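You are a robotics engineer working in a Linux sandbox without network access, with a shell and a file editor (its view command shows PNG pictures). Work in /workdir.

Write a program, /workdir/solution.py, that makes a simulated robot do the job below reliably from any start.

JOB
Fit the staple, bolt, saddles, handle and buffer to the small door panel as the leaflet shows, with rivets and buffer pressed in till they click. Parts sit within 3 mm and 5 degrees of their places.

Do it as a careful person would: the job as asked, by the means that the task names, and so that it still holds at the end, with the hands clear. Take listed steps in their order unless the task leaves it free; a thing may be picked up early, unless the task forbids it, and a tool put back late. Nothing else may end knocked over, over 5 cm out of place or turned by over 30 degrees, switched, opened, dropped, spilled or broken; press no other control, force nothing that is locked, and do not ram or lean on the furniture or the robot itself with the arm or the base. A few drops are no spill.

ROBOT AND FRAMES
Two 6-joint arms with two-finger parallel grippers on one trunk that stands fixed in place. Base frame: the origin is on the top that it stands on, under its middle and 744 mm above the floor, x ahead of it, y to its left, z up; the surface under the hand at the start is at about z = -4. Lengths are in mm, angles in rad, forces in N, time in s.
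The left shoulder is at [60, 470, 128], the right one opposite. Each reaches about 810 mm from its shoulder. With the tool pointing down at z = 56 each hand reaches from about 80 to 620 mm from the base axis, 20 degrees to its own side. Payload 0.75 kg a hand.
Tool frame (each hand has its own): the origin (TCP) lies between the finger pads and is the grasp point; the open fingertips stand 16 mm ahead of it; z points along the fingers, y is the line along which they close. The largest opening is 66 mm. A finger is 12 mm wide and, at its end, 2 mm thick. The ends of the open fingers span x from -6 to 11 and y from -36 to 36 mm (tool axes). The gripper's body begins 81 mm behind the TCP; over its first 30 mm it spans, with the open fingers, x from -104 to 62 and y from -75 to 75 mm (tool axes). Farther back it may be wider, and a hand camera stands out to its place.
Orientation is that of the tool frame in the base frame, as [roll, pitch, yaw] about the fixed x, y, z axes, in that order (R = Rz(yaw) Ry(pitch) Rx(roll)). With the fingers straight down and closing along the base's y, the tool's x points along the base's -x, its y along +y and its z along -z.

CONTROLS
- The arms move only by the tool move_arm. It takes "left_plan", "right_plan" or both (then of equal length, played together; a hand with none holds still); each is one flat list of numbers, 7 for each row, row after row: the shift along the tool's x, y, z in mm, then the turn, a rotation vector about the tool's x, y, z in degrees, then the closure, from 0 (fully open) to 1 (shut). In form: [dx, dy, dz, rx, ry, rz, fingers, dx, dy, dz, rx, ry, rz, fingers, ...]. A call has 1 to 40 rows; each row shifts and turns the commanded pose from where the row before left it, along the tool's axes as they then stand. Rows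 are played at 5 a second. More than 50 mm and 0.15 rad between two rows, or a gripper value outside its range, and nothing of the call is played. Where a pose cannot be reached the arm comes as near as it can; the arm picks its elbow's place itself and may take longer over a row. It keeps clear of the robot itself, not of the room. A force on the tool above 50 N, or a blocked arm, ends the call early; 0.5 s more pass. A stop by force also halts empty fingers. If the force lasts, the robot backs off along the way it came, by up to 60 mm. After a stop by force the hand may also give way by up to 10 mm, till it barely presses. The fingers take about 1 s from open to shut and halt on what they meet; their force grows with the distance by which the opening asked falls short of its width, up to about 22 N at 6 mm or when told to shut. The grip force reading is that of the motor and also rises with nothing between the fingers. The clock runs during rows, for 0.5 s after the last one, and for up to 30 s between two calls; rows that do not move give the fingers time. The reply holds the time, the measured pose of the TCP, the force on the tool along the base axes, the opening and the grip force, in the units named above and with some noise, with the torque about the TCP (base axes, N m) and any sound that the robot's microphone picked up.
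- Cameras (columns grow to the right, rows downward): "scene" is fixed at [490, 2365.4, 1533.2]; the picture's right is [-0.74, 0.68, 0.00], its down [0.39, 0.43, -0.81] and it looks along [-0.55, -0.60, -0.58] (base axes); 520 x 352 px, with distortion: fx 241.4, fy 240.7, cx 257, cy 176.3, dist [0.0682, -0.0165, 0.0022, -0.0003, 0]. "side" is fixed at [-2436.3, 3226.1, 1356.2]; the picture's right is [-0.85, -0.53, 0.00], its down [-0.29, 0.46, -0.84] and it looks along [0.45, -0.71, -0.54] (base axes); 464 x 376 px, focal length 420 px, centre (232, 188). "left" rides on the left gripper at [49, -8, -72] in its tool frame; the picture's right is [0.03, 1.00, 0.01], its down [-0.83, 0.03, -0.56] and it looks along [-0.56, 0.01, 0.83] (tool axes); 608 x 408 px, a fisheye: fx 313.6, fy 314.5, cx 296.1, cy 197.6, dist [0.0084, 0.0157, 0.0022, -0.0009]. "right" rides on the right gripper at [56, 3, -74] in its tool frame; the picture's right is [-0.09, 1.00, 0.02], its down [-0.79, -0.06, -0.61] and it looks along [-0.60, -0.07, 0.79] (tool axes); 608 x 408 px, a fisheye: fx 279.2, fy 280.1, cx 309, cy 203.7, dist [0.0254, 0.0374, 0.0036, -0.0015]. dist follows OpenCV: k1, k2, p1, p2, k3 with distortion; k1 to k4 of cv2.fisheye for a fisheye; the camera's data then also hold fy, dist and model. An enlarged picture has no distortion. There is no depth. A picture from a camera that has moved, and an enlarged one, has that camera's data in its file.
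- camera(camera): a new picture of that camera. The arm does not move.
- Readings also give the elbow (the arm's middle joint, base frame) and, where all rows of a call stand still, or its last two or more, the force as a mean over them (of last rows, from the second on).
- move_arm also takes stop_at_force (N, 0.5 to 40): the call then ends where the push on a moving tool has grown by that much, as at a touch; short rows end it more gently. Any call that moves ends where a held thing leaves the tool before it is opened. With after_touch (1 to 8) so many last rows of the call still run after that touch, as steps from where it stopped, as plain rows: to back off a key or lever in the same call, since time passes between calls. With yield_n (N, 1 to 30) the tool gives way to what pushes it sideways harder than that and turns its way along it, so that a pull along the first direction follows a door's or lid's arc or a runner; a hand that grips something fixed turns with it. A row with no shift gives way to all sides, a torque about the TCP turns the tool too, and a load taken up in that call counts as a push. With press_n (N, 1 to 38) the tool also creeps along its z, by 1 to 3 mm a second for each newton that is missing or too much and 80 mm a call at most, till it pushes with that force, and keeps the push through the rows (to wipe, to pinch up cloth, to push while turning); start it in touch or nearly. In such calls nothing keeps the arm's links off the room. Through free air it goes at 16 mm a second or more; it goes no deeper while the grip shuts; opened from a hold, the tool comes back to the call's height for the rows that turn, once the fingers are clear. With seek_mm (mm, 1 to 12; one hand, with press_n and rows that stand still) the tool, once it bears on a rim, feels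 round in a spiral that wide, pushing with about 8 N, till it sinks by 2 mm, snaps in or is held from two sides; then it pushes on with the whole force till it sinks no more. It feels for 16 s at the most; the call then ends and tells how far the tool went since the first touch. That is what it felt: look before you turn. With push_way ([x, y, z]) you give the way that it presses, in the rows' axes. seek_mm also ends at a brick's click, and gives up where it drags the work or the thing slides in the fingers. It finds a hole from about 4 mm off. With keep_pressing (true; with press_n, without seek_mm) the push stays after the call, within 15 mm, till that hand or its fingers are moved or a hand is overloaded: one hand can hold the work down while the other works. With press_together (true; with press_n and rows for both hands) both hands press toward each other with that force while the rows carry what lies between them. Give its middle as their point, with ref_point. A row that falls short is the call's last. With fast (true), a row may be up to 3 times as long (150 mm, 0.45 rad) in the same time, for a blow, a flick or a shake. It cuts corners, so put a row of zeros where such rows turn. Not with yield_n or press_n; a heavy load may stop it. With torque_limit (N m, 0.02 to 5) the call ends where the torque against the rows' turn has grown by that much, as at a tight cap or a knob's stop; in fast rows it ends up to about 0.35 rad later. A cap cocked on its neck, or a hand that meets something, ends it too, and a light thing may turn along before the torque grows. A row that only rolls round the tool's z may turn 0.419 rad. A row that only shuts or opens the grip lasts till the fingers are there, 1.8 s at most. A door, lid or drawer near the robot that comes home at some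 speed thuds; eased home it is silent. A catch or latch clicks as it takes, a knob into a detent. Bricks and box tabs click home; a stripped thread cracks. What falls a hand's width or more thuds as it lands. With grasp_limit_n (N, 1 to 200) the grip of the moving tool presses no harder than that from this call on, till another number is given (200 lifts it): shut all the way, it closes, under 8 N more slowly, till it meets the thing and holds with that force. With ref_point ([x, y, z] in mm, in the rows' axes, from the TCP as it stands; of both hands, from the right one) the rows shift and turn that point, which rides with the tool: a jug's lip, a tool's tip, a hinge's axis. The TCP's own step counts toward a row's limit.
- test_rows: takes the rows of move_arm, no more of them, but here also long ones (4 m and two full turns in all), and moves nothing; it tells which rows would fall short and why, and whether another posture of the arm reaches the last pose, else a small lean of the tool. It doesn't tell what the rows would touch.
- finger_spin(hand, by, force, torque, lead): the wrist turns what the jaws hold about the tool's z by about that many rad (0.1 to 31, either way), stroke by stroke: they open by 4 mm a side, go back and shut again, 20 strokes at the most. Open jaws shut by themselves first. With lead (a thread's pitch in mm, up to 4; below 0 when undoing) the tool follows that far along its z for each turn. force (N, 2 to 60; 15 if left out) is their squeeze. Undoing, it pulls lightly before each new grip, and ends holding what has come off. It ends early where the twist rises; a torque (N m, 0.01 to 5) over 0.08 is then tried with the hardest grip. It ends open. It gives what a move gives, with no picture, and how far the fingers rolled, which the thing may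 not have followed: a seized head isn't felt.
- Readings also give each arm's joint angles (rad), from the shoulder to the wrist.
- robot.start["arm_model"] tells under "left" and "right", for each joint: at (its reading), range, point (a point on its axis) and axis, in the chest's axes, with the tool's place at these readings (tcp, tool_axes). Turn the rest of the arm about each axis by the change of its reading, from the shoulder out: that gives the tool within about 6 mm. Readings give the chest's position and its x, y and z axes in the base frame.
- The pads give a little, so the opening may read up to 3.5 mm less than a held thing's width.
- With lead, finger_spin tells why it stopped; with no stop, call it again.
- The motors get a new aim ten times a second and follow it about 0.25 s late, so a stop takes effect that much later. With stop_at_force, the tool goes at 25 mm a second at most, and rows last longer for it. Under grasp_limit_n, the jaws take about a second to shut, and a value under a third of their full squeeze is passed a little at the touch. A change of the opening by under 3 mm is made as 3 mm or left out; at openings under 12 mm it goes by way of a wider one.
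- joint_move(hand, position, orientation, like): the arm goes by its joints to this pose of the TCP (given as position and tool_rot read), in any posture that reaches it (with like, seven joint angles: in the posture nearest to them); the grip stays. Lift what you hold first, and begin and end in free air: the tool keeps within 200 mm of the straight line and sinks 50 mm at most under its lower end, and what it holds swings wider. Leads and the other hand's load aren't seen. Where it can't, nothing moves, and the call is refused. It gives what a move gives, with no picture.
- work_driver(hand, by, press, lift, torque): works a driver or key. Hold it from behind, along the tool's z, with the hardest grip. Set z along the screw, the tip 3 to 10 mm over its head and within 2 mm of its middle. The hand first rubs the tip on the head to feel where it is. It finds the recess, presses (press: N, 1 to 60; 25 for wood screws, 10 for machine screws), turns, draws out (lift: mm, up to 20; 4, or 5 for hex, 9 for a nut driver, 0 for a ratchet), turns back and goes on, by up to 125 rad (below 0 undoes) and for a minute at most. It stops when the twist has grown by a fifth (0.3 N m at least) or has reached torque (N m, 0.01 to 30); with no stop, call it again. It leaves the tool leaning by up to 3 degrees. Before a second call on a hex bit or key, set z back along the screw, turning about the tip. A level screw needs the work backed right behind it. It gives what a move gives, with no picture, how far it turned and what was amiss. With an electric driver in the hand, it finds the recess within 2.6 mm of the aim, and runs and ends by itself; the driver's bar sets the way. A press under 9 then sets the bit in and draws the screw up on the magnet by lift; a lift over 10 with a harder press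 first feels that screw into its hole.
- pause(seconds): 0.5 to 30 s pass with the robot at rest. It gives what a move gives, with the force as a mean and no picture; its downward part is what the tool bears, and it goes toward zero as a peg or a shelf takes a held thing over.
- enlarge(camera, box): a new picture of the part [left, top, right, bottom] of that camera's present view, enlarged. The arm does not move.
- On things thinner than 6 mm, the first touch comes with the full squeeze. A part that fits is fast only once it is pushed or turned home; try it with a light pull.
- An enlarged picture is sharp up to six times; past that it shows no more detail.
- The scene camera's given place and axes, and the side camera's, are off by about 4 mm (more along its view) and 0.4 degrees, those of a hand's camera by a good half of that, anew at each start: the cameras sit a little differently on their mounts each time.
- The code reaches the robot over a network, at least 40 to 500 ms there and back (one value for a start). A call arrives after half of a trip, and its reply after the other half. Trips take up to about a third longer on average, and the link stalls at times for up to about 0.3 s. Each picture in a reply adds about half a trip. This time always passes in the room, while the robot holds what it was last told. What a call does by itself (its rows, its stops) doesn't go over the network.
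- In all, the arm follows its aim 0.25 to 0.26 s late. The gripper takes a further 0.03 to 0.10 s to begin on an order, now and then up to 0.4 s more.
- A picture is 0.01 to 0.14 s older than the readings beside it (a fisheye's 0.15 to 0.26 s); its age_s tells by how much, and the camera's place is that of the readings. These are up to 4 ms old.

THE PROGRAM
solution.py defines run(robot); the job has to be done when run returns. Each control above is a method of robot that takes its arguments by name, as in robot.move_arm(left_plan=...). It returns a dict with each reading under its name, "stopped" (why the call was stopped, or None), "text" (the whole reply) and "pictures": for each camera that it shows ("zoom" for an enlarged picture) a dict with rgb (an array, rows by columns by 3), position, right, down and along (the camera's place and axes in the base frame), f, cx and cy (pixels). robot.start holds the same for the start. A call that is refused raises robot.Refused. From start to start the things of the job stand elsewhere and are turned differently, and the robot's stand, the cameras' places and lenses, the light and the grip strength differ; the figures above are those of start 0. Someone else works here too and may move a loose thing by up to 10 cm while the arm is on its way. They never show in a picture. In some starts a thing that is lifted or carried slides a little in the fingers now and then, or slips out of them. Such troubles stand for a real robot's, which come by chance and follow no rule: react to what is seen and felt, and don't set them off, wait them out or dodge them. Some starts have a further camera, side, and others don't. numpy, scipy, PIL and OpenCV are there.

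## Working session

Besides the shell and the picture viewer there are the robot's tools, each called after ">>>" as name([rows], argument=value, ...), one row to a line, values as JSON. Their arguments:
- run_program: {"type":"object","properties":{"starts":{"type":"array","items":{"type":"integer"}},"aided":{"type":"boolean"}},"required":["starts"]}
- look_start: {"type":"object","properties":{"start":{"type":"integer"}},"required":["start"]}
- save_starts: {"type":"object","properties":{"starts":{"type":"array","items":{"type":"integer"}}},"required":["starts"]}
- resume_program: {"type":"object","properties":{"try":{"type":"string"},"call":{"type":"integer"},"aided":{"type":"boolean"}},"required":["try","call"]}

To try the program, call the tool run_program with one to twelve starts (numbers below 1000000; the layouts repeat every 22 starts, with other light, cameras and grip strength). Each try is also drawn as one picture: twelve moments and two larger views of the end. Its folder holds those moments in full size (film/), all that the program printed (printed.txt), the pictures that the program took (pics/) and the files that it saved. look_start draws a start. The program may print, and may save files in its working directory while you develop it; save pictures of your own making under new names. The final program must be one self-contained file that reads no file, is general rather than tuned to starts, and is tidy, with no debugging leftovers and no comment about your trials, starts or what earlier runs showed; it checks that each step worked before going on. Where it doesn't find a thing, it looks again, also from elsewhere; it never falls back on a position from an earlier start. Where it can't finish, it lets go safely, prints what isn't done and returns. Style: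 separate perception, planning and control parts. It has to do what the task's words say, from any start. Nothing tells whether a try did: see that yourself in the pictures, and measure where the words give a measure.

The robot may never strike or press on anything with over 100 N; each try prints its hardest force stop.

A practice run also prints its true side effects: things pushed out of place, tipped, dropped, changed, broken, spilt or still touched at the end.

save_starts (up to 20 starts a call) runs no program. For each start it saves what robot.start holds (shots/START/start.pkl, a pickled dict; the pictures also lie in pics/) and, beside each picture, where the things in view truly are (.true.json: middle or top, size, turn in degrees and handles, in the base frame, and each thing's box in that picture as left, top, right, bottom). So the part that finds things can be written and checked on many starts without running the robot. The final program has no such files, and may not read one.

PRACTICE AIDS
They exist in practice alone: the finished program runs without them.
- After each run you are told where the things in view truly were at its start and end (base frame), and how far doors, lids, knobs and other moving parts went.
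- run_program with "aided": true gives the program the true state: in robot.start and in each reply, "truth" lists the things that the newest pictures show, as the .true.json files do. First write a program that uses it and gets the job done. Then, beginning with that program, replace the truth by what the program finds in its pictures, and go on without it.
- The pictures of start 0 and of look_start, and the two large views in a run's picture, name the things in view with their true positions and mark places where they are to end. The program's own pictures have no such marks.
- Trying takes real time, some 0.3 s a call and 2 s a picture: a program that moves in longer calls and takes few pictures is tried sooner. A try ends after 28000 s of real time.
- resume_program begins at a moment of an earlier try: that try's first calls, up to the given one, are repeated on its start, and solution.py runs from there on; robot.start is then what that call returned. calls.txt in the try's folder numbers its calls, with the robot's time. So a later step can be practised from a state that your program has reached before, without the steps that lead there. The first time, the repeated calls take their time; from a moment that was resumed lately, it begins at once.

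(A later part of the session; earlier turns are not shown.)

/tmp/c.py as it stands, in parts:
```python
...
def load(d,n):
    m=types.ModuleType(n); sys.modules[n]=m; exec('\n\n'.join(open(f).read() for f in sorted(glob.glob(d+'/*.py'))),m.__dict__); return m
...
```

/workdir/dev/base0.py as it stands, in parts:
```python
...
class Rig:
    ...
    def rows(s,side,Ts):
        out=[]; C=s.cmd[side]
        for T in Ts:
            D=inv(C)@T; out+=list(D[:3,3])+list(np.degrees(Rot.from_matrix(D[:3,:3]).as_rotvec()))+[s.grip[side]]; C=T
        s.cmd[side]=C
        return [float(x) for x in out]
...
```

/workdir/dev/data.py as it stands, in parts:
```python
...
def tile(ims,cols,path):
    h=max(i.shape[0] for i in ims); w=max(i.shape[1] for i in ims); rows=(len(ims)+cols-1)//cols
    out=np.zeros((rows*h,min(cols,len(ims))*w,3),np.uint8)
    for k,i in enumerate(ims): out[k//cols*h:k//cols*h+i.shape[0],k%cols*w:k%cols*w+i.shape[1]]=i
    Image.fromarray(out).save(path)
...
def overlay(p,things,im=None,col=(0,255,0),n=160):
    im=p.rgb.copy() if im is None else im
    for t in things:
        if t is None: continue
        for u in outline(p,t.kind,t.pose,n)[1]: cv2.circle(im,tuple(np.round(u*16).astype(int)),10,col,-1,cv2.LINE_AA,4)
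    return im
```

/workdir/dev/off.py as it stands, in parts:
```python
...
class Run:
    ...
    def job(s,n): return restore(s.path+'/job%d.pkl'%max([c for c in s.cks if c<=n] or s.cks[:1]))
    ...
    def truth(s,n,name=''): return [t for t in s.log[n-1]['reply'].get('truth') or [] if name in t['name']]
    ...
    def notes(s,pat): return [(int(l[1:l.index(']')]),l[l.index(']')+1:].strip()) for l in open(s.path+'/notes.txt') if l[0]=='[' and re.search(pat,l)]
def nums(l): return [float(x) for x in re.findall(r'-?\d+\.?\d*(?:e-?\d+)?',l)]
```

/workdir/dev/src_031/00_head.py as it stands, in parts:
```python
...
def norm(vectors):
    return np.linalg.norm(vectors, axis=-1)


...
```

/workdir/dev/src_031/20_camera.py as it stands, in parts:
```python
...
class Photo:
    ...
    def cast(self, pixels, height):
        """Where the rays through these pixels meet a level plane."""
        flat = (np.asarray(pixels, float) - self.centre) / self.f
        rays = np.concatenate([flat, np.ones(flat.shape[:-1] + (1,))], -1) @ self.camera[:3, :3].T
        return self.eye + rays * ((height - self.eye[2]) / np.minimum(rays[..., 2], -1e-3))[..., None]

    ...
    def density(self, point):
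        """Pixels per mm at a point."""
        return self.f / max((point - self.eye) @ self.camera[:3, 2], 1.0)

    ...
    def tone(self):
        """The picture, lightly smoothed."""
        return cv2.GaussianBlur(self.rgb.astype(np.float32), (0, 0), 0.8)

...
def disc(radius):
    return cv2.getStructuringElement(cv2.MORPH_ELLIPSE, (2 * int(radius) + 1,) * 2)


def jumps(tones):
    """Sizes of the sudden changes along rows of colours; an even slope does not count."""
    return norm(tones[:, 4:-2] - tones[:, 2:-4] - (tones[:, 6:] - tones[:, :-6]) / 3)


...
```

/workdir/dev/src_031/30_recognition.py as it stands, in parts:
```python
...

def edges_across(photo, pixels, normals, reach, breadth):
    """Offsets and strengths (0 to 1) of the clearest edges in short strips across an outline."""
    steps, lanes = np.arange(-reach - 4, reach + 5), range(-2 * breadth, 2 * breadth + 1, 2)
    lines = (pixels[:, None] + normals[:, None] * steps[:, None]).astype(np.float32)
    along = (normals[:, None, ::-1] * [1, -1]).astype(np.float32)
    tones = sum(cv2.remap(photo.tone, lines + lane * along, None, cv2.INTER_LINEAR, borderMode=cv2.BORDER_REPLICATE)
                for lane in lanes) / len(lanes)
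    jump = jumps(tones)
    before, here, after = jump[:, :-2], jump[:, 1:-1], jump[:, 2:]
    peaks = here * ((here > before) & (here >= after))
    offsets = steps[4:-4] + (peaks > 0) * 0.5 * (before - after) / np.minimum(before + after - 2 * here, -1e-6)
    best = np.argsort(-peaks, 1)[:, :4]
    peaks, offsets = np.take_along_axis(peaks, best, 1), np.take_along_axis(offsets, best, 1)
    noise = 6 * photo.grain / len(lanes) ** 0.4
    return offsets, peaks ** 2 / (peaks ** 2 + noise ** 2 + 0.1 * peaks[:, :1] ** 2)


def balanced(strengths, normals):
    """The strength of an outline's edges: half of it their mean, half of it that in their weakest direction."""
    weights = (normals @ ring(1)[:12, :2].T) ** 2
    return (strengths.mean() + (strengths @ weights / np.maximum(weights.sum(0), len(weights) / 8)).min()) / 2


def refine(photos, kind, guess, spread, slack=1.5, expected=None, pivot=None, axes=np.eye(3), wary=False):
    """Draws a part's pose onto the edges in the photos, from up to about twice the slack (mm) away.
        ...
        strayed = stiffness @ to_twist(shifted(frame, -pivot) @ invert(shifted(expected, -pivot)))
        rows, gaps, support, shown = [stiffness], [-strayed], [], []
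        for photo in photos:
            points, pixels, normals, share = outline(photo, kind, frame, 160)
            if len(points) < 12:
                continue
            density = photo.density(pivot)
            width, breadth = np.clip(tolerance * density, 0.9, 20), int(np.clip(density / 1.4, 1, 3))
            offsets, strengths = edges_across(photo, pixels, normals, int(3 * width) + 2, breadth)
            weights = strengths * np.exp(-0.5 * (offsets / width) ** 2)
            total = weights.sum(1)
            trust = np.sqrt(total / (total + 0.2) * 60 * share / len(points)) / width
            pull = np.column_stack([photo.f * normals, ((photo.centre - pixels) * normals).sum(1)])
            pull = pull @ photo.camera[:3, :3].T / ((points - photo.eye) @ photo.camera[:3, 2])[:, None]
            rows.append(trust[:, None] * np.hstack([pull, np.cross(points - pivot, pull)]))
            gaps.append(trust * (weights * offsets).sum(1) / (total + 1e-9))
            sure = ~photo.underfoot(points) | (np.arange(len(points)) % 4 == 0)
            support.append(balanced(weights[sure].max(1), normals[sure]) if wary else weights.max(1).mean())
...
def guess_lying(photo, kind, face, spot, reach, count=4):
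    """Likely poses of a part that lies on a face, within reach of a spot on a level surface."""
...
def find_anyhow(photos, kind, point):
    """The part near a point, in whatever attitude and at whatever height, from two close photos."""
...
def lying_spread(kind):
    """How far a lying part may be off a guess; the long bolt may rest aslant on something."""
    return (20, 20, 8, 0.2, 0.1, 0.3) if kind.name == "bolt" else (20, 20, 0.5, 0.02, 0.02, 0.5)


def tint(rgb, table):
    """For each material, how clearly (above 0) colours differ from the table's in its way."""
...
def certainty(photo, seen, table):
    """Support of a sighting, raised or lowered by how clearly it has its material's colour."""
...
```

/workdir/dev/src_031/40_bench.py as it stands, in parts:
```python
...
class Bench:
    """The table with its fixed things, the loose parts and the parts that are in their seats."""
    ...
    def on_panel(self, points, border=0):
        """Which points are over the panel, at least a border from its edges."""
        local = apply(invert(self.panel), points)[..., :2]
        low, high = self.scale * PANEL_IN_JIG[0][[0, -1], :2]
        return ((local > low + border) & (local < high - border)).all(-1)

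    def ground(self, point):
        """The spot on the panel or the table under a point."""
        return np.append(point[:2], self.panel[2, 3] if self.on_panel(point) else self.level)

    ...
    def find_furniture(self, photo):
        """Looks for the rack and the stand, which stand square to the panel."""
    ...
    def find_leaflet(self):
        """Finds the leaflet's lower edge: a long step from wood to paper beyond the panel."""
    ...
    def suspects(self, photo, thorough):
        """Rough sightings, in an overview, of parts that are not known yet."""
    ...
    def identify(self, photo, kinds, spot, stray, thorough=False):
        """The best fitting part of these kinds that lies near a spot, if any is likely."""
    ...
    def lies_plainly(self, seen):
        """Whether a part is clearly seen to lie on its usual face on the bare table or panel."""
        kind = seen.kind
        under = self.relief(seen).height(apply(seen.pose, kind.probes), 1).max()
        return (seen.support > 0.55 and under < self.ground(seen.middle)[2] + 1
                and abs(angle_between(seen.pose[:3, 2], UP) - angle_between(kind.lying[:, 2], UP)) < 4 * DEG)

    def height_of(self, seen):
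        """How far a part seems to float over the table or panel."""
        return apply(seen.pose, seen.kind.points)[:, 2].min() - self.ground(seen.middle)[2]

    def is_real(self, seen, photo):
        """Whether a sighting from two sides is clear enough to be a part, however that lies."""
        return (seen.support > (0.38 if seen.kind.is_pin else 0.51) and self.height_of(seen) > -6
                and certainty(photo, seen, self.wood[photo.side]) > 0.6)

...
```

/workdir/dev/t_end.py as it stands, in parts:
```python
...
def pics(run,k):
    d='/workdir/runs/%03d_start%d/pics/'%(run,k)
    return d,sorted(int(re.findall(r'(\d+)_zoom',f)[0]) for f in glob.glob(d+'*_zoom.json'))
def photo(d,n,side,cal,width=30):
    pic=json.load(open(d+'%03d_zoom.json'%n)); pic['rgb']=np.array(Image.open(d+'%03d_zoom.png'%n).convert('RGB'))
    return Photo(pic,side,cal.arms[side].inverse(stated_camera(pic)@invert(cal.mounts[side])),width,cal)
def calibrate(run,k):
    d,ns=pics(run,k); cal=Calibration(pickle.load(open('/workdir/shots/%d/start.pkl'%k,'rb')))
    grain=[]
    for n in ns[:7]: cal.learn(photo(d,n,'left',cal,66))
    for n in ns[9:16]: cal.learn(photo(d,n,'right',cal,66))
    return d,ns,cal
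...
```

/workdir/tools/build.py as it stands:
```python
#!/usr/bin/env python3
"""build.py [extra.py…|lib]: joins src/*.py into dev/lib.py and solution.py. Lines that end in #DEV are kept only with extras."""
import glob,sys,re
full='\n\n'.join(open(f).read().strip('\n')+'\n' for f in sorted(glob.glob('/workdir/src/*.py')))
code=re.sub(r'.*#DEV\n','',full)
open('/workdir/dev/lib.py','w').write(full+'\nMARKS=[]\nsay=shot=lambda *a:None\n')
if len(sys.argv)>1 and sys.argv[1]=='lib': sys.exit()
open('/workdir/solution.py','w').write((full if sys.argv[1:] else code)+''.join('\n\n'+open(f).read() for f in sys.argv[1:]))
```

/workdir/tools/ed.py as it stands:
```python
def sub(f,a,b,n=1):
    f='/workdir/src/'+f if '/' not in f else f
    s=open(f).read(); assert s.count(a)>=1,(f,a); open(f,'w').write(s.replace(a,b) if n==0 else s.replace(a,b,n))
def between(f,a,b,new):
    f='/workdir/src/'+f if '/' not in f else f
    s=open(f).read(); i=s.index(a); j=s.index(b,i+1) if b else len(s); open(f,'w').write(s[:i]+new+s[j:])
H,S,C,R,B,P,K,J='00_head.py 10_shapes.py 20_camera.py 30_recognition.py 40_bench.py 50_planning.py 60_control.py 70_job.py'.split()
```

View /tmp/m.jpg

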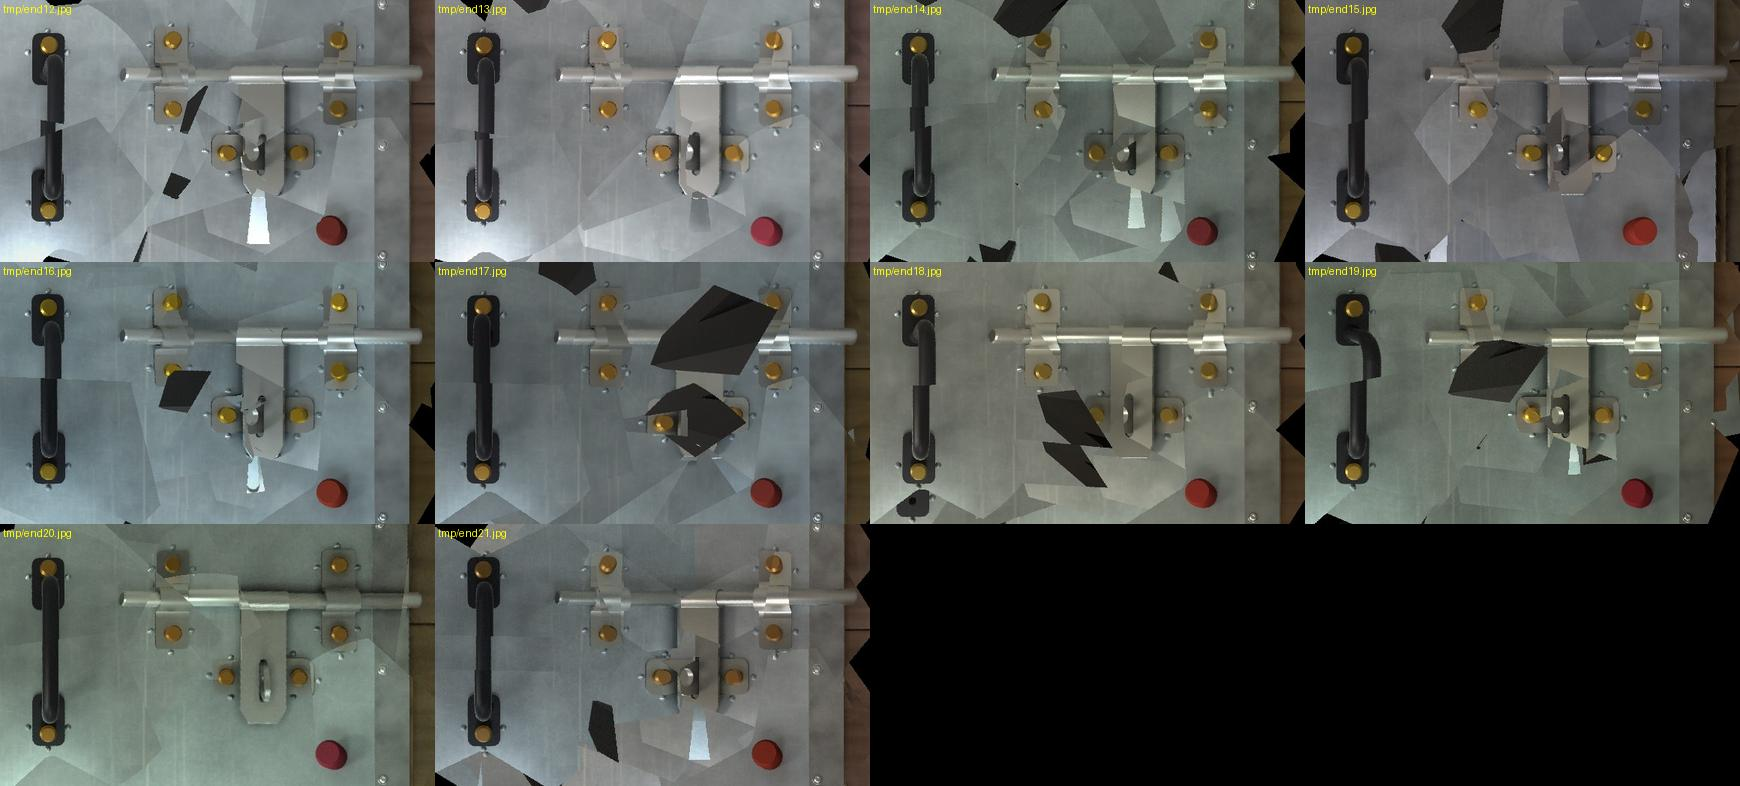

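View /tmp/m2.jpg

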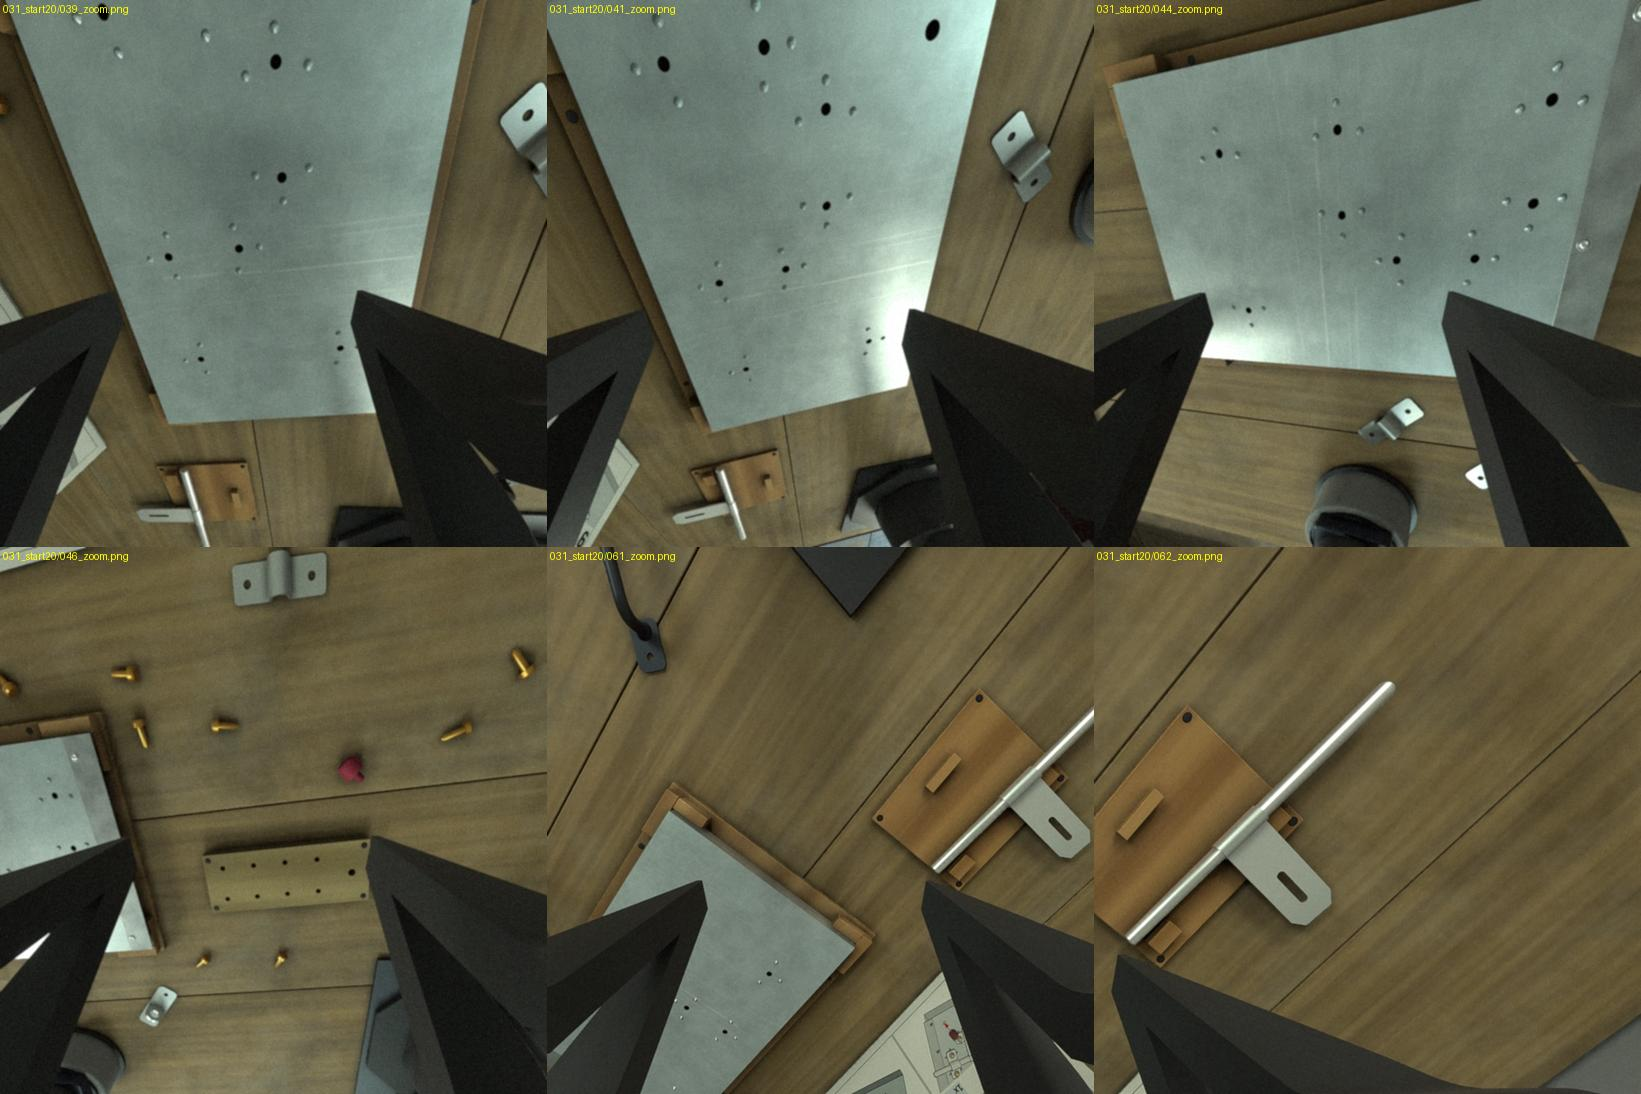

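```bash
cd /workdir && export OMP_NUM_THREADS=1; cat > /tmp/a.py <<'E'
import sys; sys.path.insert(0,'/workdir/dev')
from t_end import *
d,ns,cal=calibrate(31,20); B=Bench(cal); B.find_leaflet(); print(B.wood,B.level)
p=photo(d,46,'right',cal,66); B.find_furniture(p)
S=B.suspects(p,False)
for s in S: print(s.kind.name,s.middle,round(s.support,2),round(s.shown,2))
for n in [n for n in ns if 46<n<61]:
    c=photo(d,n,'right',cal,66); pt=c.cast([320,320],B.level+4); s=min(S,key=lambda s:norm(s.middle-pt))
    seen=B.identify(c,[s.kind],B.ground(s.middle),0.05)
    print(n,pt,s.kind.name,seen and (round(seen.support,2),round(seen.shown,2),B.lies_plainly(seen),round(certainty(c,seen,B.wood['right']),2)))
for n in [n for n in ns if 860<n<1030]:
    c=photo(d,n,'right',cal,66); print(n,round(c.f),c.cast([320,320],B.level+4).round(),c.eye.round(),end=' | ')
E
python3 /tmp/a.py
```

```text
{'right': array([101.81,  93.44,  65.02], dtype=float32), 'left': array([93.84, 85.07, 56.75], dtype=float32)} -6.098387642707415
saddle [ 477.15 -250.17    0.69] 0.74 0.99
staple [  95.24 -112.34    6.47] 0.7 1.0
rivet [ 390.38 -208.85   -2.07] 0.54 1.0
rivet [ 384.3  -137.92   -2.08] 0.51 1.0
rivet [ 163.18 -171.59   -2.1 ] 0.51 1.0
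buffer [ 356.06 -313.35    2.48] 0.5 1.0
rivet [ 427.8  -425.49   -2.12] 0.48 1.0
rivet [ 383.15 -389.16   -2.07] 0.48 1.0
rivet [ 167.6  -256.98   -2.05] 0.48 1.0
rivet [422.92 -34.07  -2.06] 0.44 0.51
rivet [ 426.04 -131.59   -2.14] 0.43 1.0
47 [ 413.24 -254.2    -2.1 ] rivet (np.float64(0.45), np.float64(1.0), np.False_, np.float64(0.7))
49 [  77.83 -104.6    -2.1 ] staple (np.float64(0.74), np.float64(1.0), np.True_, np.float64(0.99))
50 [ 392.84 -209.14   -2.1 ] rivet (np.float64(0.4), np.float64(1.0), np.False_, np.float64(0.65))
51 [ 158.62 -171.13   -2.1 ] rivet (np.float64(0.54), np.float64(1.0), np.False_, np.float64(0.79))
52 [ 387.91 -135.47   -2.1 ] rivet (np.float64(0.42), np.float64(1.0), np.False_, np.float64(0.67))
53 [ 163.87 -259.79   -2.1 ] rivet (np.float64(0.53), np.float64(1.0), np.False_, np.float64(0.78))
54 [ 357.87 -320.59   -2.1 ] buffer (np.float64(0.64), np.float64(1.0), np.True_, np.float64(0.89))
55 [ 433.78 -438.14   -2.1 ] rivet (np.float64(0.38), np.float64(1.0), np.False_, np.float64(0.63))
56 [ 386.99 -398.47   -2.1 ] rivet (np.float64(0.42), np.float64(1.0), np.False_, np.float64(0.67))
57 [ 429.76 -128.49   -2.1 ] rivet (np.float64(0.35), np.float64(1.0), np.False_, np.float64(0.6))
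863 397 [243.  32.  -2.] [278.  14. 204.] | 864 2053 [222.  12.  -2.] [278.  14. 204.] | 865 1292 [252. -84.  -2.] [278.  14. 204.] | 868 1078 [ 426. -429.   -2.] [ 433. -432.  174.] | 870 1081 [ 428. -430.   -2.] [ 430. -335.  150.] | 872 384 [ 497. -366.   -2.] [ 570. -354.  314.] | 873 1836 [ 271. -190.   -2.] [ 570. -354.  314.] | 875 2040 [ 425. -428.   -2.] [ 570. -354.  314.] | 877 384 [ 240. -406.   -2.] [ 252. -480.  312.] | 878 1729 [331. -48.  -2.] [ 252. -480.  312.] | 879 1822 [ 183. -121.   -2.] [ 252. -480.  312.] | 880 1566 [ 432. -427.   -2.] [ 252. -480.  312.] | 882 384 [ 44. 203.  -2.] [ 58.  -7. 275.] | 885 397 [285.  89.  -2.] [314. 120. 245.] | 886 1609 [ 209. -137.   -2.] [314. 120. 245.] | 887 1656 [367. 101.  -2.] [314. 120. 245.] | 888 1798 [317. 147.  -2.] [314. 120. 245.] | 889 2013 [149.  39.  -2.] [314. 120. 245.] | 890 1846 [246. 174.  -2.] [314. 120. 245.] | 893 1082 [257. -13.  -2.] [262. -15. 204.] | 895 1082 [239.  -2.  -2.] [344. -69. 169.] | 898 1407 [258.   8.  -2.] [259. -27. 179.] | 907 1016 [200.  95.  -2.] [217.  95. 215.] | 908 2103 [194. 183.  -2.] [ 297. -460.  276.] | 910 1019 [208. 118.  -2.] [127.  59. 192.] | 911 2103 [194. 177.  -2.] [ 297. -460.  276.] | 914 1008 [247.  -9.  -2.] [254. -19. 186.] | 915 2191 [315. 190.  -2.] [ 297. -460.  276.] | 917 736 [208.   3.  -2.] [218.  -8. 203.] | 918 2164 [254. 177.  -2.] [ 297. -460.  276.] | 920 397 [220.  25.  -2.] [207. -22. 284.] | 921 2107 [267. -10.  -2.] [207. -22. 284.] | 922 1718 [333. 244.  -2.] [207. -22. 284.] | 923 2157 [267.  15.  -2.] [207. -22. 284.] | 924 2059 [326. 127.  -2.] [207. -22. 284.] | 925 2034 [272. -31.  -2.] [207. -22. 284.] | 927 397 [226. -17.  -2.] [251. -73. 310.] | 928 1895 [309. -60.  -2.] [251. -73. 310.] | 929 2130 [301.  37.  -2.] [251. -73.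 310.] | 930 1699 [382. -44.  -2.] [251. -73. 310.] | 932 397 [259.   1.  -2.] [277. -41. 239.] | 933 1911 [280. 175.  -2.] [277. -41. 239.] | 934 2097 [226.  88.  -2.] [277. -41. 239.] | 935 1984 [223. 135.  -2.] [277. -41. 239.] | 936 2116 [295. 102.  -2.] [277. -41. 239.] | 937 2123 [279.   2.  -2.] [277. -41. 239.] | 938 2123 [279.   2.  -2.] [277. -41. 239.] | 940 397 [143. -14.  -2.] [131. -65. 314.] | 941 1990 [308.  85.  -2.] [131. -65. 314.] | 942 2022 [313.  24.  -2.] [131. -65. 314.] | 943 1844 [ 165. -113.   -2.] [131. -65. 314.] | 944 2022 [311.  38.  -2.] [131. -65. 314.] | 946 397 [103.  70.  -2.] [ 94.  33. 238.] | 947 1793 [101.  -3.  -2.] [ 94.  33. 238.] | 948 2065 [213. 120.  -2.] [ 94.  33. 238.] | 949 1836 [124.  -7.  -2.] [ 94.  33. 238.] | 953 384 [ 273. -311.   -2.] [ 233. -369.  313.] | 954 1747 [330. -63.  -2.] [ 233. -369.  313.] | 956 384 [ 430. -205.   -2.] [ 441. -279.  316.] | 958 384 [ 208. -264.   -2.] [ 282. -250.  312.] | 959 1215 [327. -68.  -2.] [ 282. -250.  312.] | 960 1228 [305. -42.  -2.] [ 282. -250.  312.] | 962 1082 [291. -75.  -2.] [297. -80. 210.] | 964 1081 [272. -57.  -2.] [ 370. -140.  178.] | 966 1178 [293. -69.  -2.] [309. -98. 165.] | 981 1017 [200.  98.  -2.] [217.  95. 215.] | 982 2097 [192. 181.  -2.] [ 297. -460.  278.] | 984 1008 [208. 117.  -2.] [129.  60. 191.] | 985 2097 [194. 175.  -2.] [ 297. -460.  278.] | 987 1022 [247.  -9.  -2.] [254. -19. 187.] | 988 2188 [314. 191.  -2.] [ 297. -460.  278.] | 990 731 [207.   1.  -2.] [219.  -8. 202.] | 991 2164 [255. 177.  -2.] [ 297. -460.  278.] | 993 397 [226. -20.  -2.] [249. -74. 312.] | 994 1909 [308. -59.  -2.] [249. -74. 312.] | 995 2133 [302.  41.  -2.] [249. -74. 312.] | 996 1911 [138. 162.  -2.] [249. -74. 312.] | 998 397 [286. -18.  -2.] [305. -65. 264.] | 999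 1877 [315. 185.  -2.] [305. -65. 264.] | 1000 1917 [245. -49.  -2.] [305. -65. 264.] | 1001 2025 [247. -26.  -2.] [305. -65. 264.] | 1002 1705 [241. 226.  -2.] [305. -65. 264.] | 1003 1867 [243. 169.  -2.] [305. -65. 264.] | 1004 2160 [307.  76.  -2.] [305. -65. 264.] | 1006 1174 [269.  -6.  -2.] [271. -14. 185.] | 1008 1204 [309.  51.  -2.] [213.   7. 177.] | 1010 397 [148. -11.  -2.] [134. -65. 312.] | 1011 1998 [310.  85.  -2.] [134. -65. 312.] | 1012 2028 [313.  36.  -2.] [134. -65. 312.] | 1013 1822 [ 166. -113.   -2.] [134. -65. 312.] | 1016 384 [ 309. -227.   -2.] [ 370. -270.  310.] | 1017 2043 [299. -46.  -2.] [ 370. -270.  310.] | 1018 1749 [288.  81.  -2.] [ 370. -270.  310.] | 1019 2110 [315. -89.  -2.] [ 370. -270.  310.] | 1020 1872 [301.  22.  -2.] [ 370. -270.  310.] | 1022 384 [ 305. -328.   -2.] [ 367. -370.  314.] | 1023 1478 [ 398. -400.   -2.] [ 367. -370.  314.] | 1024 1992 [ 181. -117.   -2.] [ 367. -370.  314.] | 1026 1071 [ 426. -429.   -2.] [ 429. -433.  173.] | 1028 1071 [ 427. -431.   -2.] [ 431. -336.  150.] | 
```

```bash
cd /workdir && export OMP_NUM_THREADS=1; cat > /tmp/a.py <<'E'
import sys; sys.path.insert(0,'/workdir/dev')
from t_end import *
d,ns,cal=calibrate(31,20); B=Bench(cal); K=B.kinds['rivet']; ims=[]
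for a,b,side in ((868,870,'right'),(1026,1028,'right'),(962,964,'right'),(893,895,'left')):
    P=[photo(d,n,side,cal,66) for n in (a,b)]
    pt=P[0].cast([320,320],B.level+4)
    if B.on_panel(pt): pt=P[0].cast([320,320],cal.placing[2]+4)
    s=find_anyhow(P,K,pt); print(a,s.middle,round(s.support,2),round(certainty(P[0],s,B.wood[side]),2),B.is_real(s,P[0]),round(B.height_of(s),1),P[0].grain)
    ims+=[cv2.resize(overlay(p,[s])[190:450,190:450],None,fx=1.5,fy=1.5) for p in P]
for n in (55,875,966,898):
    p=photo(d,n,'right',cal,66); ims.append(cv2.resize(p.rgb,(390,390)))
tile(ims,4,'/tmp/m.jpg')
E
python3 /tmp/a.py
```

```text
868 [ 427.23 -424.99   -1.98] 0.35 0.6 False 0.0 1.4136307
1026 [ 427.04 -424.89   -1.72] 0.41 0.66 True 0.3 1.4212615
962 [296.71 -73.8   33.54] 0.59 0.84 True -0.1 1.5591472
893 [271.68 -14.86  35.36] 0.42 0.67 True 1.7 1.4868418
```

View /tmp/m.jpg

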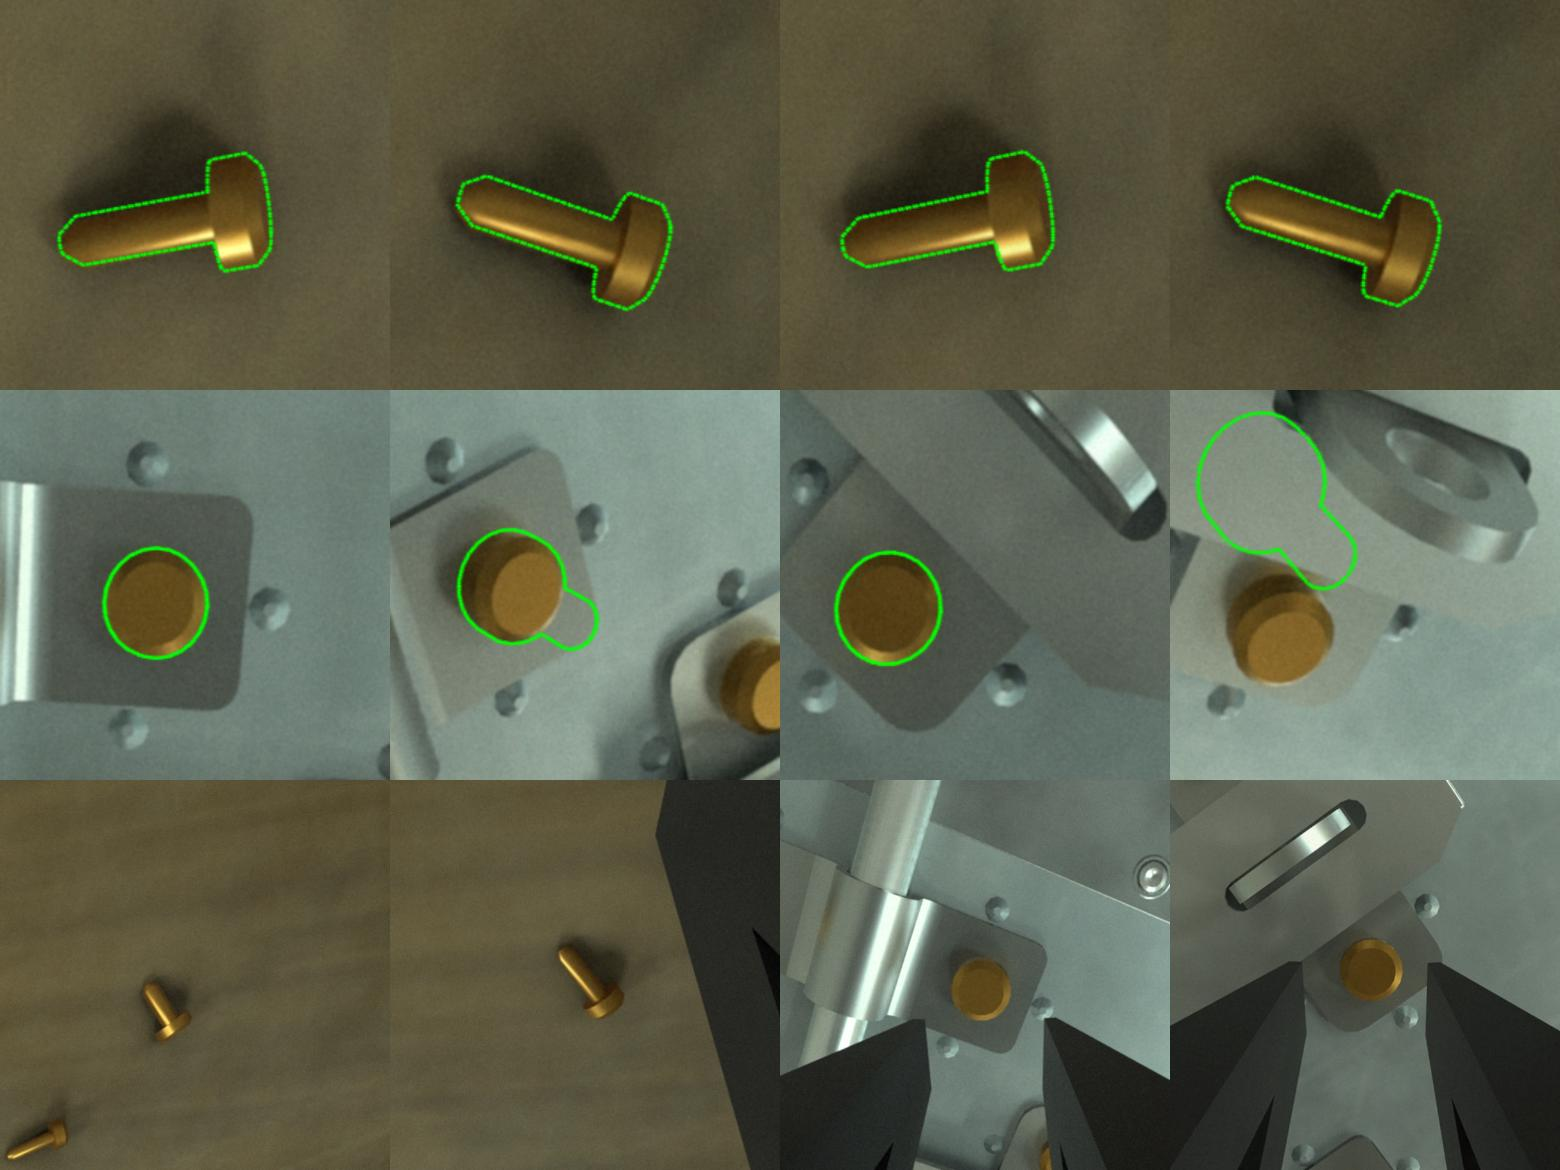

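```bash
cd /workdir && export OMP_NUM_THREADS=1; cat dev/t_exam2.py; cat > /tmp/a.py <<'E'
import sys; sys.path.insert(0,'/workdir/dev')
from t_end import *
import os
def stats(d,ns):
    g=[];r=[];br=[]
    for n in ns:
        rgb=np.array(Image.open(d+'%03d_zoom.png'%n).convert('RGB')); t=cv2.GaussianBlur(rgb.astype(np.float32),(0,0),.8)
        g.append(0.1+np.median(jumps((t[:-4:8]+t[2:-2:8]+t[4::8])/3)))
        y=t.mean(2); gx=cv2.Sobel(y,-1,1,0)/8; gy=cv2.Sobel(y,-1,0,1)/8; m=np.hypot(gx,gy)
        h=cv2.dilate(y,disc(5))-cv2.erode(y,disc(5)); k=(h>35)&(m==cv2.dilate(m,disc(4)))
        r+=list(h[k]/m[k]/2.507); br.append(np.median(y))
    return np.median(g),np.percentile(r,25),np.median(br)
out=[]
for run in (27,29,30,31):
  for f in glob.glob('/workdir/runs/%03d_start*'%run):
    k=int(f.split('start')[1]); d,ns=pics(run,k)
    st=[n for n in ns if 44<n<62 and json.load(open(d+'%03d_zoom.json'%n))['f']>1200]
    if not st: continue
    sup=[]
    if os.path.exists(f+'/notes.txt'):
        sup=[float(m) for m in re.findall(r"suspect rivet .*\('rivet', \(([\d.]+)\)",open(f+'/notes.txt').read())][:7]
    out.append((run,k,*stats(d,st),np.median(sup) if sup else 0))
out.sort(key=lambda o:o[2]*o[3]**2/o[4])
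for o in out: print('%d/%d g%.2f blur%.2f br%.0f sup%.2f'%o,end=' | ')
E
python3 /tmp/a.py
```

```text
import sys; sys.path.insert(0,'/workdir/dev')
from off import *
from lib import outline,edges_across
import pickle,scipy.linalg
E=sum((pickle.load(open('/tmp/exam%d.pkl'%i,'rb')) for i in (0,1)),[]); last=None; rows=[]
for r,k,ns,name,T,sup,dist in E:
    if (r,k)!=last: R=Run(r,k); last=(r,k)
    B=R.job(ns[0]).bench; kind=B.kinds[name]; P=[R[m] for m in ns]; seen=Sighting(kind,T,sup,1); weak=[]
    for p in P:
        s=refine([p],kind,T,(1,1,1,.01,.01,.01),0.7)
        pts,pix,nor,_=outline(p,kind,s.pose,160)
        if len(pts)<12: weak.append(0); continue
        off,st=edges_across(p,pix,nor,4); w=(st*np.exp(-.5*(off/.9)**2)).max(1)
        weak.append(scipy.linalg.eigvalsh((nor.T*w)@nor,nor.T@nor)[0])
    cl=B.relief().clearance(apply(T,kind.points),1); cl10=B.relief().clearance(apply(T,kind.probes),4)
    rows.append((kind.is_pin,dist<9,round(np.mean(weak),2),r,k,ns[1],name,round(sup,2),round(certainty(P[0],seen,B.wood[P[0].side]),2),'h',round(B.height_of(seen)),'cl',round(cl),round(cl10),'tilt',round(angle_between(T[:3,2],UP)/DEG),'d',round(dist),'REAL'*bool(B.is_real(seen,P[0]))))
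for x in sorted(rows):
    if not x[1] and not x[-1]: print(*x)
print(len(rows))
27/0 g0.66 blur1.06 br78 sup0.70 | 30/68 g0.60 blur1.19 br91 sup0.60 | 29/49 g0.57 blur1.10 br72 sup0.66 | 30/74 g0.51 blur1.15 br67 sup0.80 | 31/13 g0.51 blur1.40 br99 sup0.00 | 30/71 g0.50 blur1.28 br74 sup0.60 | 31/19 g0.69 blur1.06 br71 sup0.00 | 31/17 g0.56 blur1.19 br71 sup0.00 | 29/46 g0.66 blur1.07 br67 sup0.71 | 30/72 g0.61 blur1.15 br71 sup0.63 | 31/15 g0.56 blur1.12 br62 sup0.00 | 31/18 g0.56 blur1.21 br71 sup0.00 | 31/12 g0.62 blur1.27 br85 sup0.00 | 27/33 g0.67 blur1.22 br82 sup0.66 | 27/25 g0.73 blur1.11 br74 sup0.58 | 30/77 g0.74 blur1.06 br63 sup0.74 | 30/66 g0.75 blur1.06 br65 sup0.75 | 30/73 g0.84 blur1.16 br81 sup0.57 | 30/75 g0.61 blur1.13 br55 sup0.73 | 30/70 g0.58 blur1.28 br65 sup0.73 | 27/31 g0.82 blur1.21 br78 sup0.63 | 29/48 g0.78 blur1.22 br74 sup0.65 | 27/45 g0.66 blur1.34 br73 sup0.61 | 29/53 g0.91 blur1.16 br72 sup0.64 | 27/32 g0.60 blur1.34 br62 sup0.51 | 29/67 g0.83 blur1.22 br70 sup0.62 | 27/28 g0.85 blur1.22 br71 sup0.61 | 31/16 g0.69 blur1.25 br59 sup0.00 | 29/44 g0.99 blur1.26 br87 sup0.54 | 27/22 g1.04 blur1.17 br79 sup0.62 | 30/69 g1.10 blur1.06 br67 sup0.64 | 29/52 g0.84 blur1.35 br81 sup0.59 | 30/52 g0.84 blur1.37 br81 sup0.64 | 29/55 g0.82 blur1.46 br89 sup0.58 | 27/27 g1.45 blur1.13 br91 sup0.60 | 31/14 g1.27 blur1.17 br86 sup0.00 | 27/29 g1.23 blur1.17 br82 sup0.65 | 27/24 g1.32 blur1.15 br78 sup0.64 | 29/51 g1.14 blur1.19 br72 sup0.67 | 30/76 g1.07 blur1.31 br79 sup0.41 | 31/21 g1.21 blur1.23 br76 sup0.00 | 27/7 g1.37 blur1.12 br71 sup0.62 | 29/50 g1.30 blur1.06 br53 sup0.56 | 29/47 g1.00 blur1.38 br65 sup0.41 | 29/54 g1.55 blur1.24 br78 sup0.45 | 31/20 g1.43 blur1.37 br81 sup0.00 | 
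```

```bash
cd /workdir && export OMP_NUM_THREADS=1; cat dev/t_exam.py | head -30; ls /tmp/exam*.pkl; cat > /tmp/e.py <<'E'
import sys; sys.path.insert(0,'/workdir/tools')
from ed import *
sub(R,'def edges_across(photo, pixels, normals, reach, breadth):','def edges_across(photo, pixels, normals, reach, breadth, stride):')
sub(R,'normals[:, None] * steps[:, None])','stride * normals[:, None] * steps[:, None])')
sub(R,'    return offsets, peaks ** 2','    return stride * offsets, peaks ** 2')
sub(R,'''            offsets, strengths = edges_across(photo, pixels, normals, int(3 * width) + 2, breadth)
''','''            stride = STRIDE(photo, density)
            width = max(width, 0.9 * stride ** WPOW)
            offsets, strengths = edges_across(photo, pixels, normals, int(3 * width / stride) + 2, breadth, stride)
''')
sub(R,'def balanced(','STRIDE, WPOW = (lambda photo, density: 1), 0\n\n\ndef balanced(')
E
python3 /tmp/e.py; python3 tools/build.py lib; cat > dev/t_stride.py <<'E'
import sys; sys.path.insert(0,'/workdir/dev')
from off import *
import pickle
half=int(sys.argv[1]); rows=[]
runs=sorted(glob.glob('/workdir/runs/027_start*')+glob.glob('/workdir/runs/029_start*')+glob.glob('/workdir/runs/030_start*'))[half::2]
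def clarity(photo,seen,table):
    cover = photo.cover(seen.kind.pieces, seen.pose)
    border = cv2.dilate(cover, disc(3 * min(photo.density(seen.middle), 8))) - cover
    inner, outer = (photo.tone[(mask > 0) & (photo.hidden == 0)] for mask in (cover, border))
    if not len(inner) or not len(outer): return -1
    return min(np.percentile(tint(inner, g)[seen.kind.colour], 55) for g in [table, np.median(outer, 0)])
for f in runs:
    r,k=int(f.split('/')[-1][:3]),int(f.split('start')[1]); R=Run(r,k); B=R.job(9999).bench; K=B.kinds['rivet']
    for n,l in R.notes('suspect rivet')[:30]:
        p=R[n]; pt=np.array(nums(l)[:3]); G=guess_lying(p,K,K.lying,B.ground(pt),7.6)
        if not G: continue
        res=[]
        for s,w in ((1,0),(1.5,0),(1.5,1),(2,.5)):
            lib.STRIDE,lib.WPOW=(lambda p,d:s),w
            seen=max((refine([p],K,g,lying_spread(K),.9,wary=True) for _,g in G),key=lambda s:s.support); res.append(seen.support)
        T=[t['centre'] for t in R.truth(n,'brass rivet')]; d=min([norm(np.array(t)-seen.middle) for t in T]+[99])
        rows.append((r,k,n,d,p.grain,G[0][0],clarity(p,seen,B.wood[p.side]),*res))
pickle.dump(rows,open('/tmp/st%d.pkl'%half,'wb'))
E
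python3 dev/t_stride.py 0 & python3 dev/t_stride.py 1; wait; cat > /tmp/b.py <<'E'
import pickle,numpy as np
np.set_printoptions(precision=2,suppress=True,linewidth=170)
A=np.array(sum((pickle.load(open('/tmp/st%d.pkl'%i,'rb')) for i in (0,1)),[]))
real=A[A[:,3]<9]; false=A[A[:,3]>20]; print(len(A),len(real),len(false))
print('real  grain score clarity sup...'); print(np.percentile(real[:,4:],[0,2,10,50,90],axis=0))
print('false'); print(np.percentile(false[:,4:],[50,90,98,100],axis=0))
print(false[np.argsort(-false[:,6]-false[:,8])[:12]]); print(real[np.argsort(real[:,6]+real[:,8])[:10]])
E
python3 /tmp/b.py
```

```text
"""re-runs find_anyhow on all examined suspects; saves sightings with truth labels"""
import sys; sys.path.insert(0,'/workdir/dev')
from off import *
import pickle
out=[]
for j,d in enumerate(sorted(glob.glob('/workdir/runs/02[579]_start*'))):
    if j%2!=int(sys.argv[1]): continue
    r,k=map(int,re.findall(r'(\d+)_start(\d+)',d)[0])
    if not glob.glob(d+'/job*.pkl'): continue
    R=Run(r,k)
    for n,l in R.notes(' examined')[:22]:
        B=R.job(n).bench; kind=B.kinds[l.split()[1]]; mid=np.array(nums(l)[:3])
        ns=[e['n'] for e in R.Z if e['n']<=n][-2:]; P=[R[m] for m in ns]
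        seen=find_anyhow(P,kind,mid)
        if not seen: continue
        T=[t for m in range(max(1,n-40),n+1) for t in R.truth(m,kind.name) if (kind.name!='bolt' or 'saddle' not in t['name'])]
        dist=min([norm(np.array(t['centre'])-seen.middle) for t in T],default=999)
        out.append((r,k,ns,kind.name,seen.pose,seen.support,dist))
pickle.dump(out,open('/tmp/exam%s.pkl'%sys.argv[1],'wb'))
/tmp/exam0.pkl
/tmp/exam1.pkl
641 290 298
real  grain score clarity sup...
[[0.49 0.44 0.15 0.34 0.37 0.44 0.4 ]
 [0.5  0.79 0.19 0.4  0.41 0.49 0.46]
 [0.59 0.84 0.29 0.47 0.46 0.54 0.51]
 [0.83 0.91 0.55 0.63 0.65 0.69 0.66]
 [1.37 0.95 0.74 0.75 0.8  0.83 0.81]]
false
[[0.81 0.54 0.05 0.29 0.32 0.39 0.38]
 [1.45 0.63 0.27 0.37 0.4  0.46 0.46]
 [1.58 0.68 0.36 0.43 0.45 0.52 0.54]
 [1.69 0.71 0.5  0.47 0.51 0.59 0.57]]
[[30.   75.   48.   67.28  0.62  0.55  0.5   0.43  0.45  0.47  0.47]
 [27.   31.   46.   67.35  0.84  0.54  0.36  0.39  0.45  0.49  0.49]
 [30.   74.   48.   99.    0.51  0.46  0.45  0.38  0.36  0.4   0.39]
 [30.   74.   53.   74.37  0.53  0.52  0.29  0.35  0.45  0.5   0.5 ]
 [27.   33.   41.   99.    0.68  0.6   0.27  0.46  0.46  0.55  0.51]
 [30.   70.   52.   99.    0.59  0.53  0.31  0.31  0.42  0.44  0.41]
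 [30.   74.   50.   79.28  0.51  0.46  0.35  0.36  0.37  0.44  0.42]
 [30.   74.   85.   99.    0.52  0.61  0.29  0.36  0.42  0.49  0.47]
 [27.   31.   48.   37.14  0.82  0.59  0.4   0.31  0.3   0.37  0.37]
 [29.   50.   52.   91.84  1.3   0.5   0.3   0.35  0.4   0.45  0.42]
 [29.   54.   40.   99.    1.52  0.48  0.28  0.34  0.41  0.46  0.47]
 [27.   22.   83.   60.44  1.07  0.53  0.27  0.41  0.43  0.48  0.43]]
[[ 30.    71.    71.     6.46   0.49   0.85   0.21   0.49   0.43   0.51   0.53]
 [ 30.    73.    66.     5.28   0.85   0.9    0.19   0.63   0.46   0.51   0.45]
 [ 30.    71.   304.     6.98   0.5    0.89   0.25   0.59   0.43   0.55   0.56]
 [ 30.    73.    69.     3.7    0.82   0.86   0.19   0.52   0.5    0.59   0.52]
 [ 30.    71.    43.     6.58   0.49   0.8    0.23   0.64   0.48   0.56   0.48]
 [ 29.    67.    57.     8.6    0.8    0.8    0.3    0.4    0.41   0.44   0.51]
 [ 30.    71.   284.     6.05   0.51   0.85   0.19   0.44   0.51   0.58   0.53]
 [ 30.    71.    59.     5.93   0.54   0.81   0.19   0.51   0.52   0.63   0.62]
 [ 27.    32.    46.     1.57   0.59   0.88   0.29   0.74   0.42   0.53   0.55]
 [ 27.    24.    69.     2.43   1.32   0.88   0.29   0.63   0.43   0.51   0.5 ]]
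```

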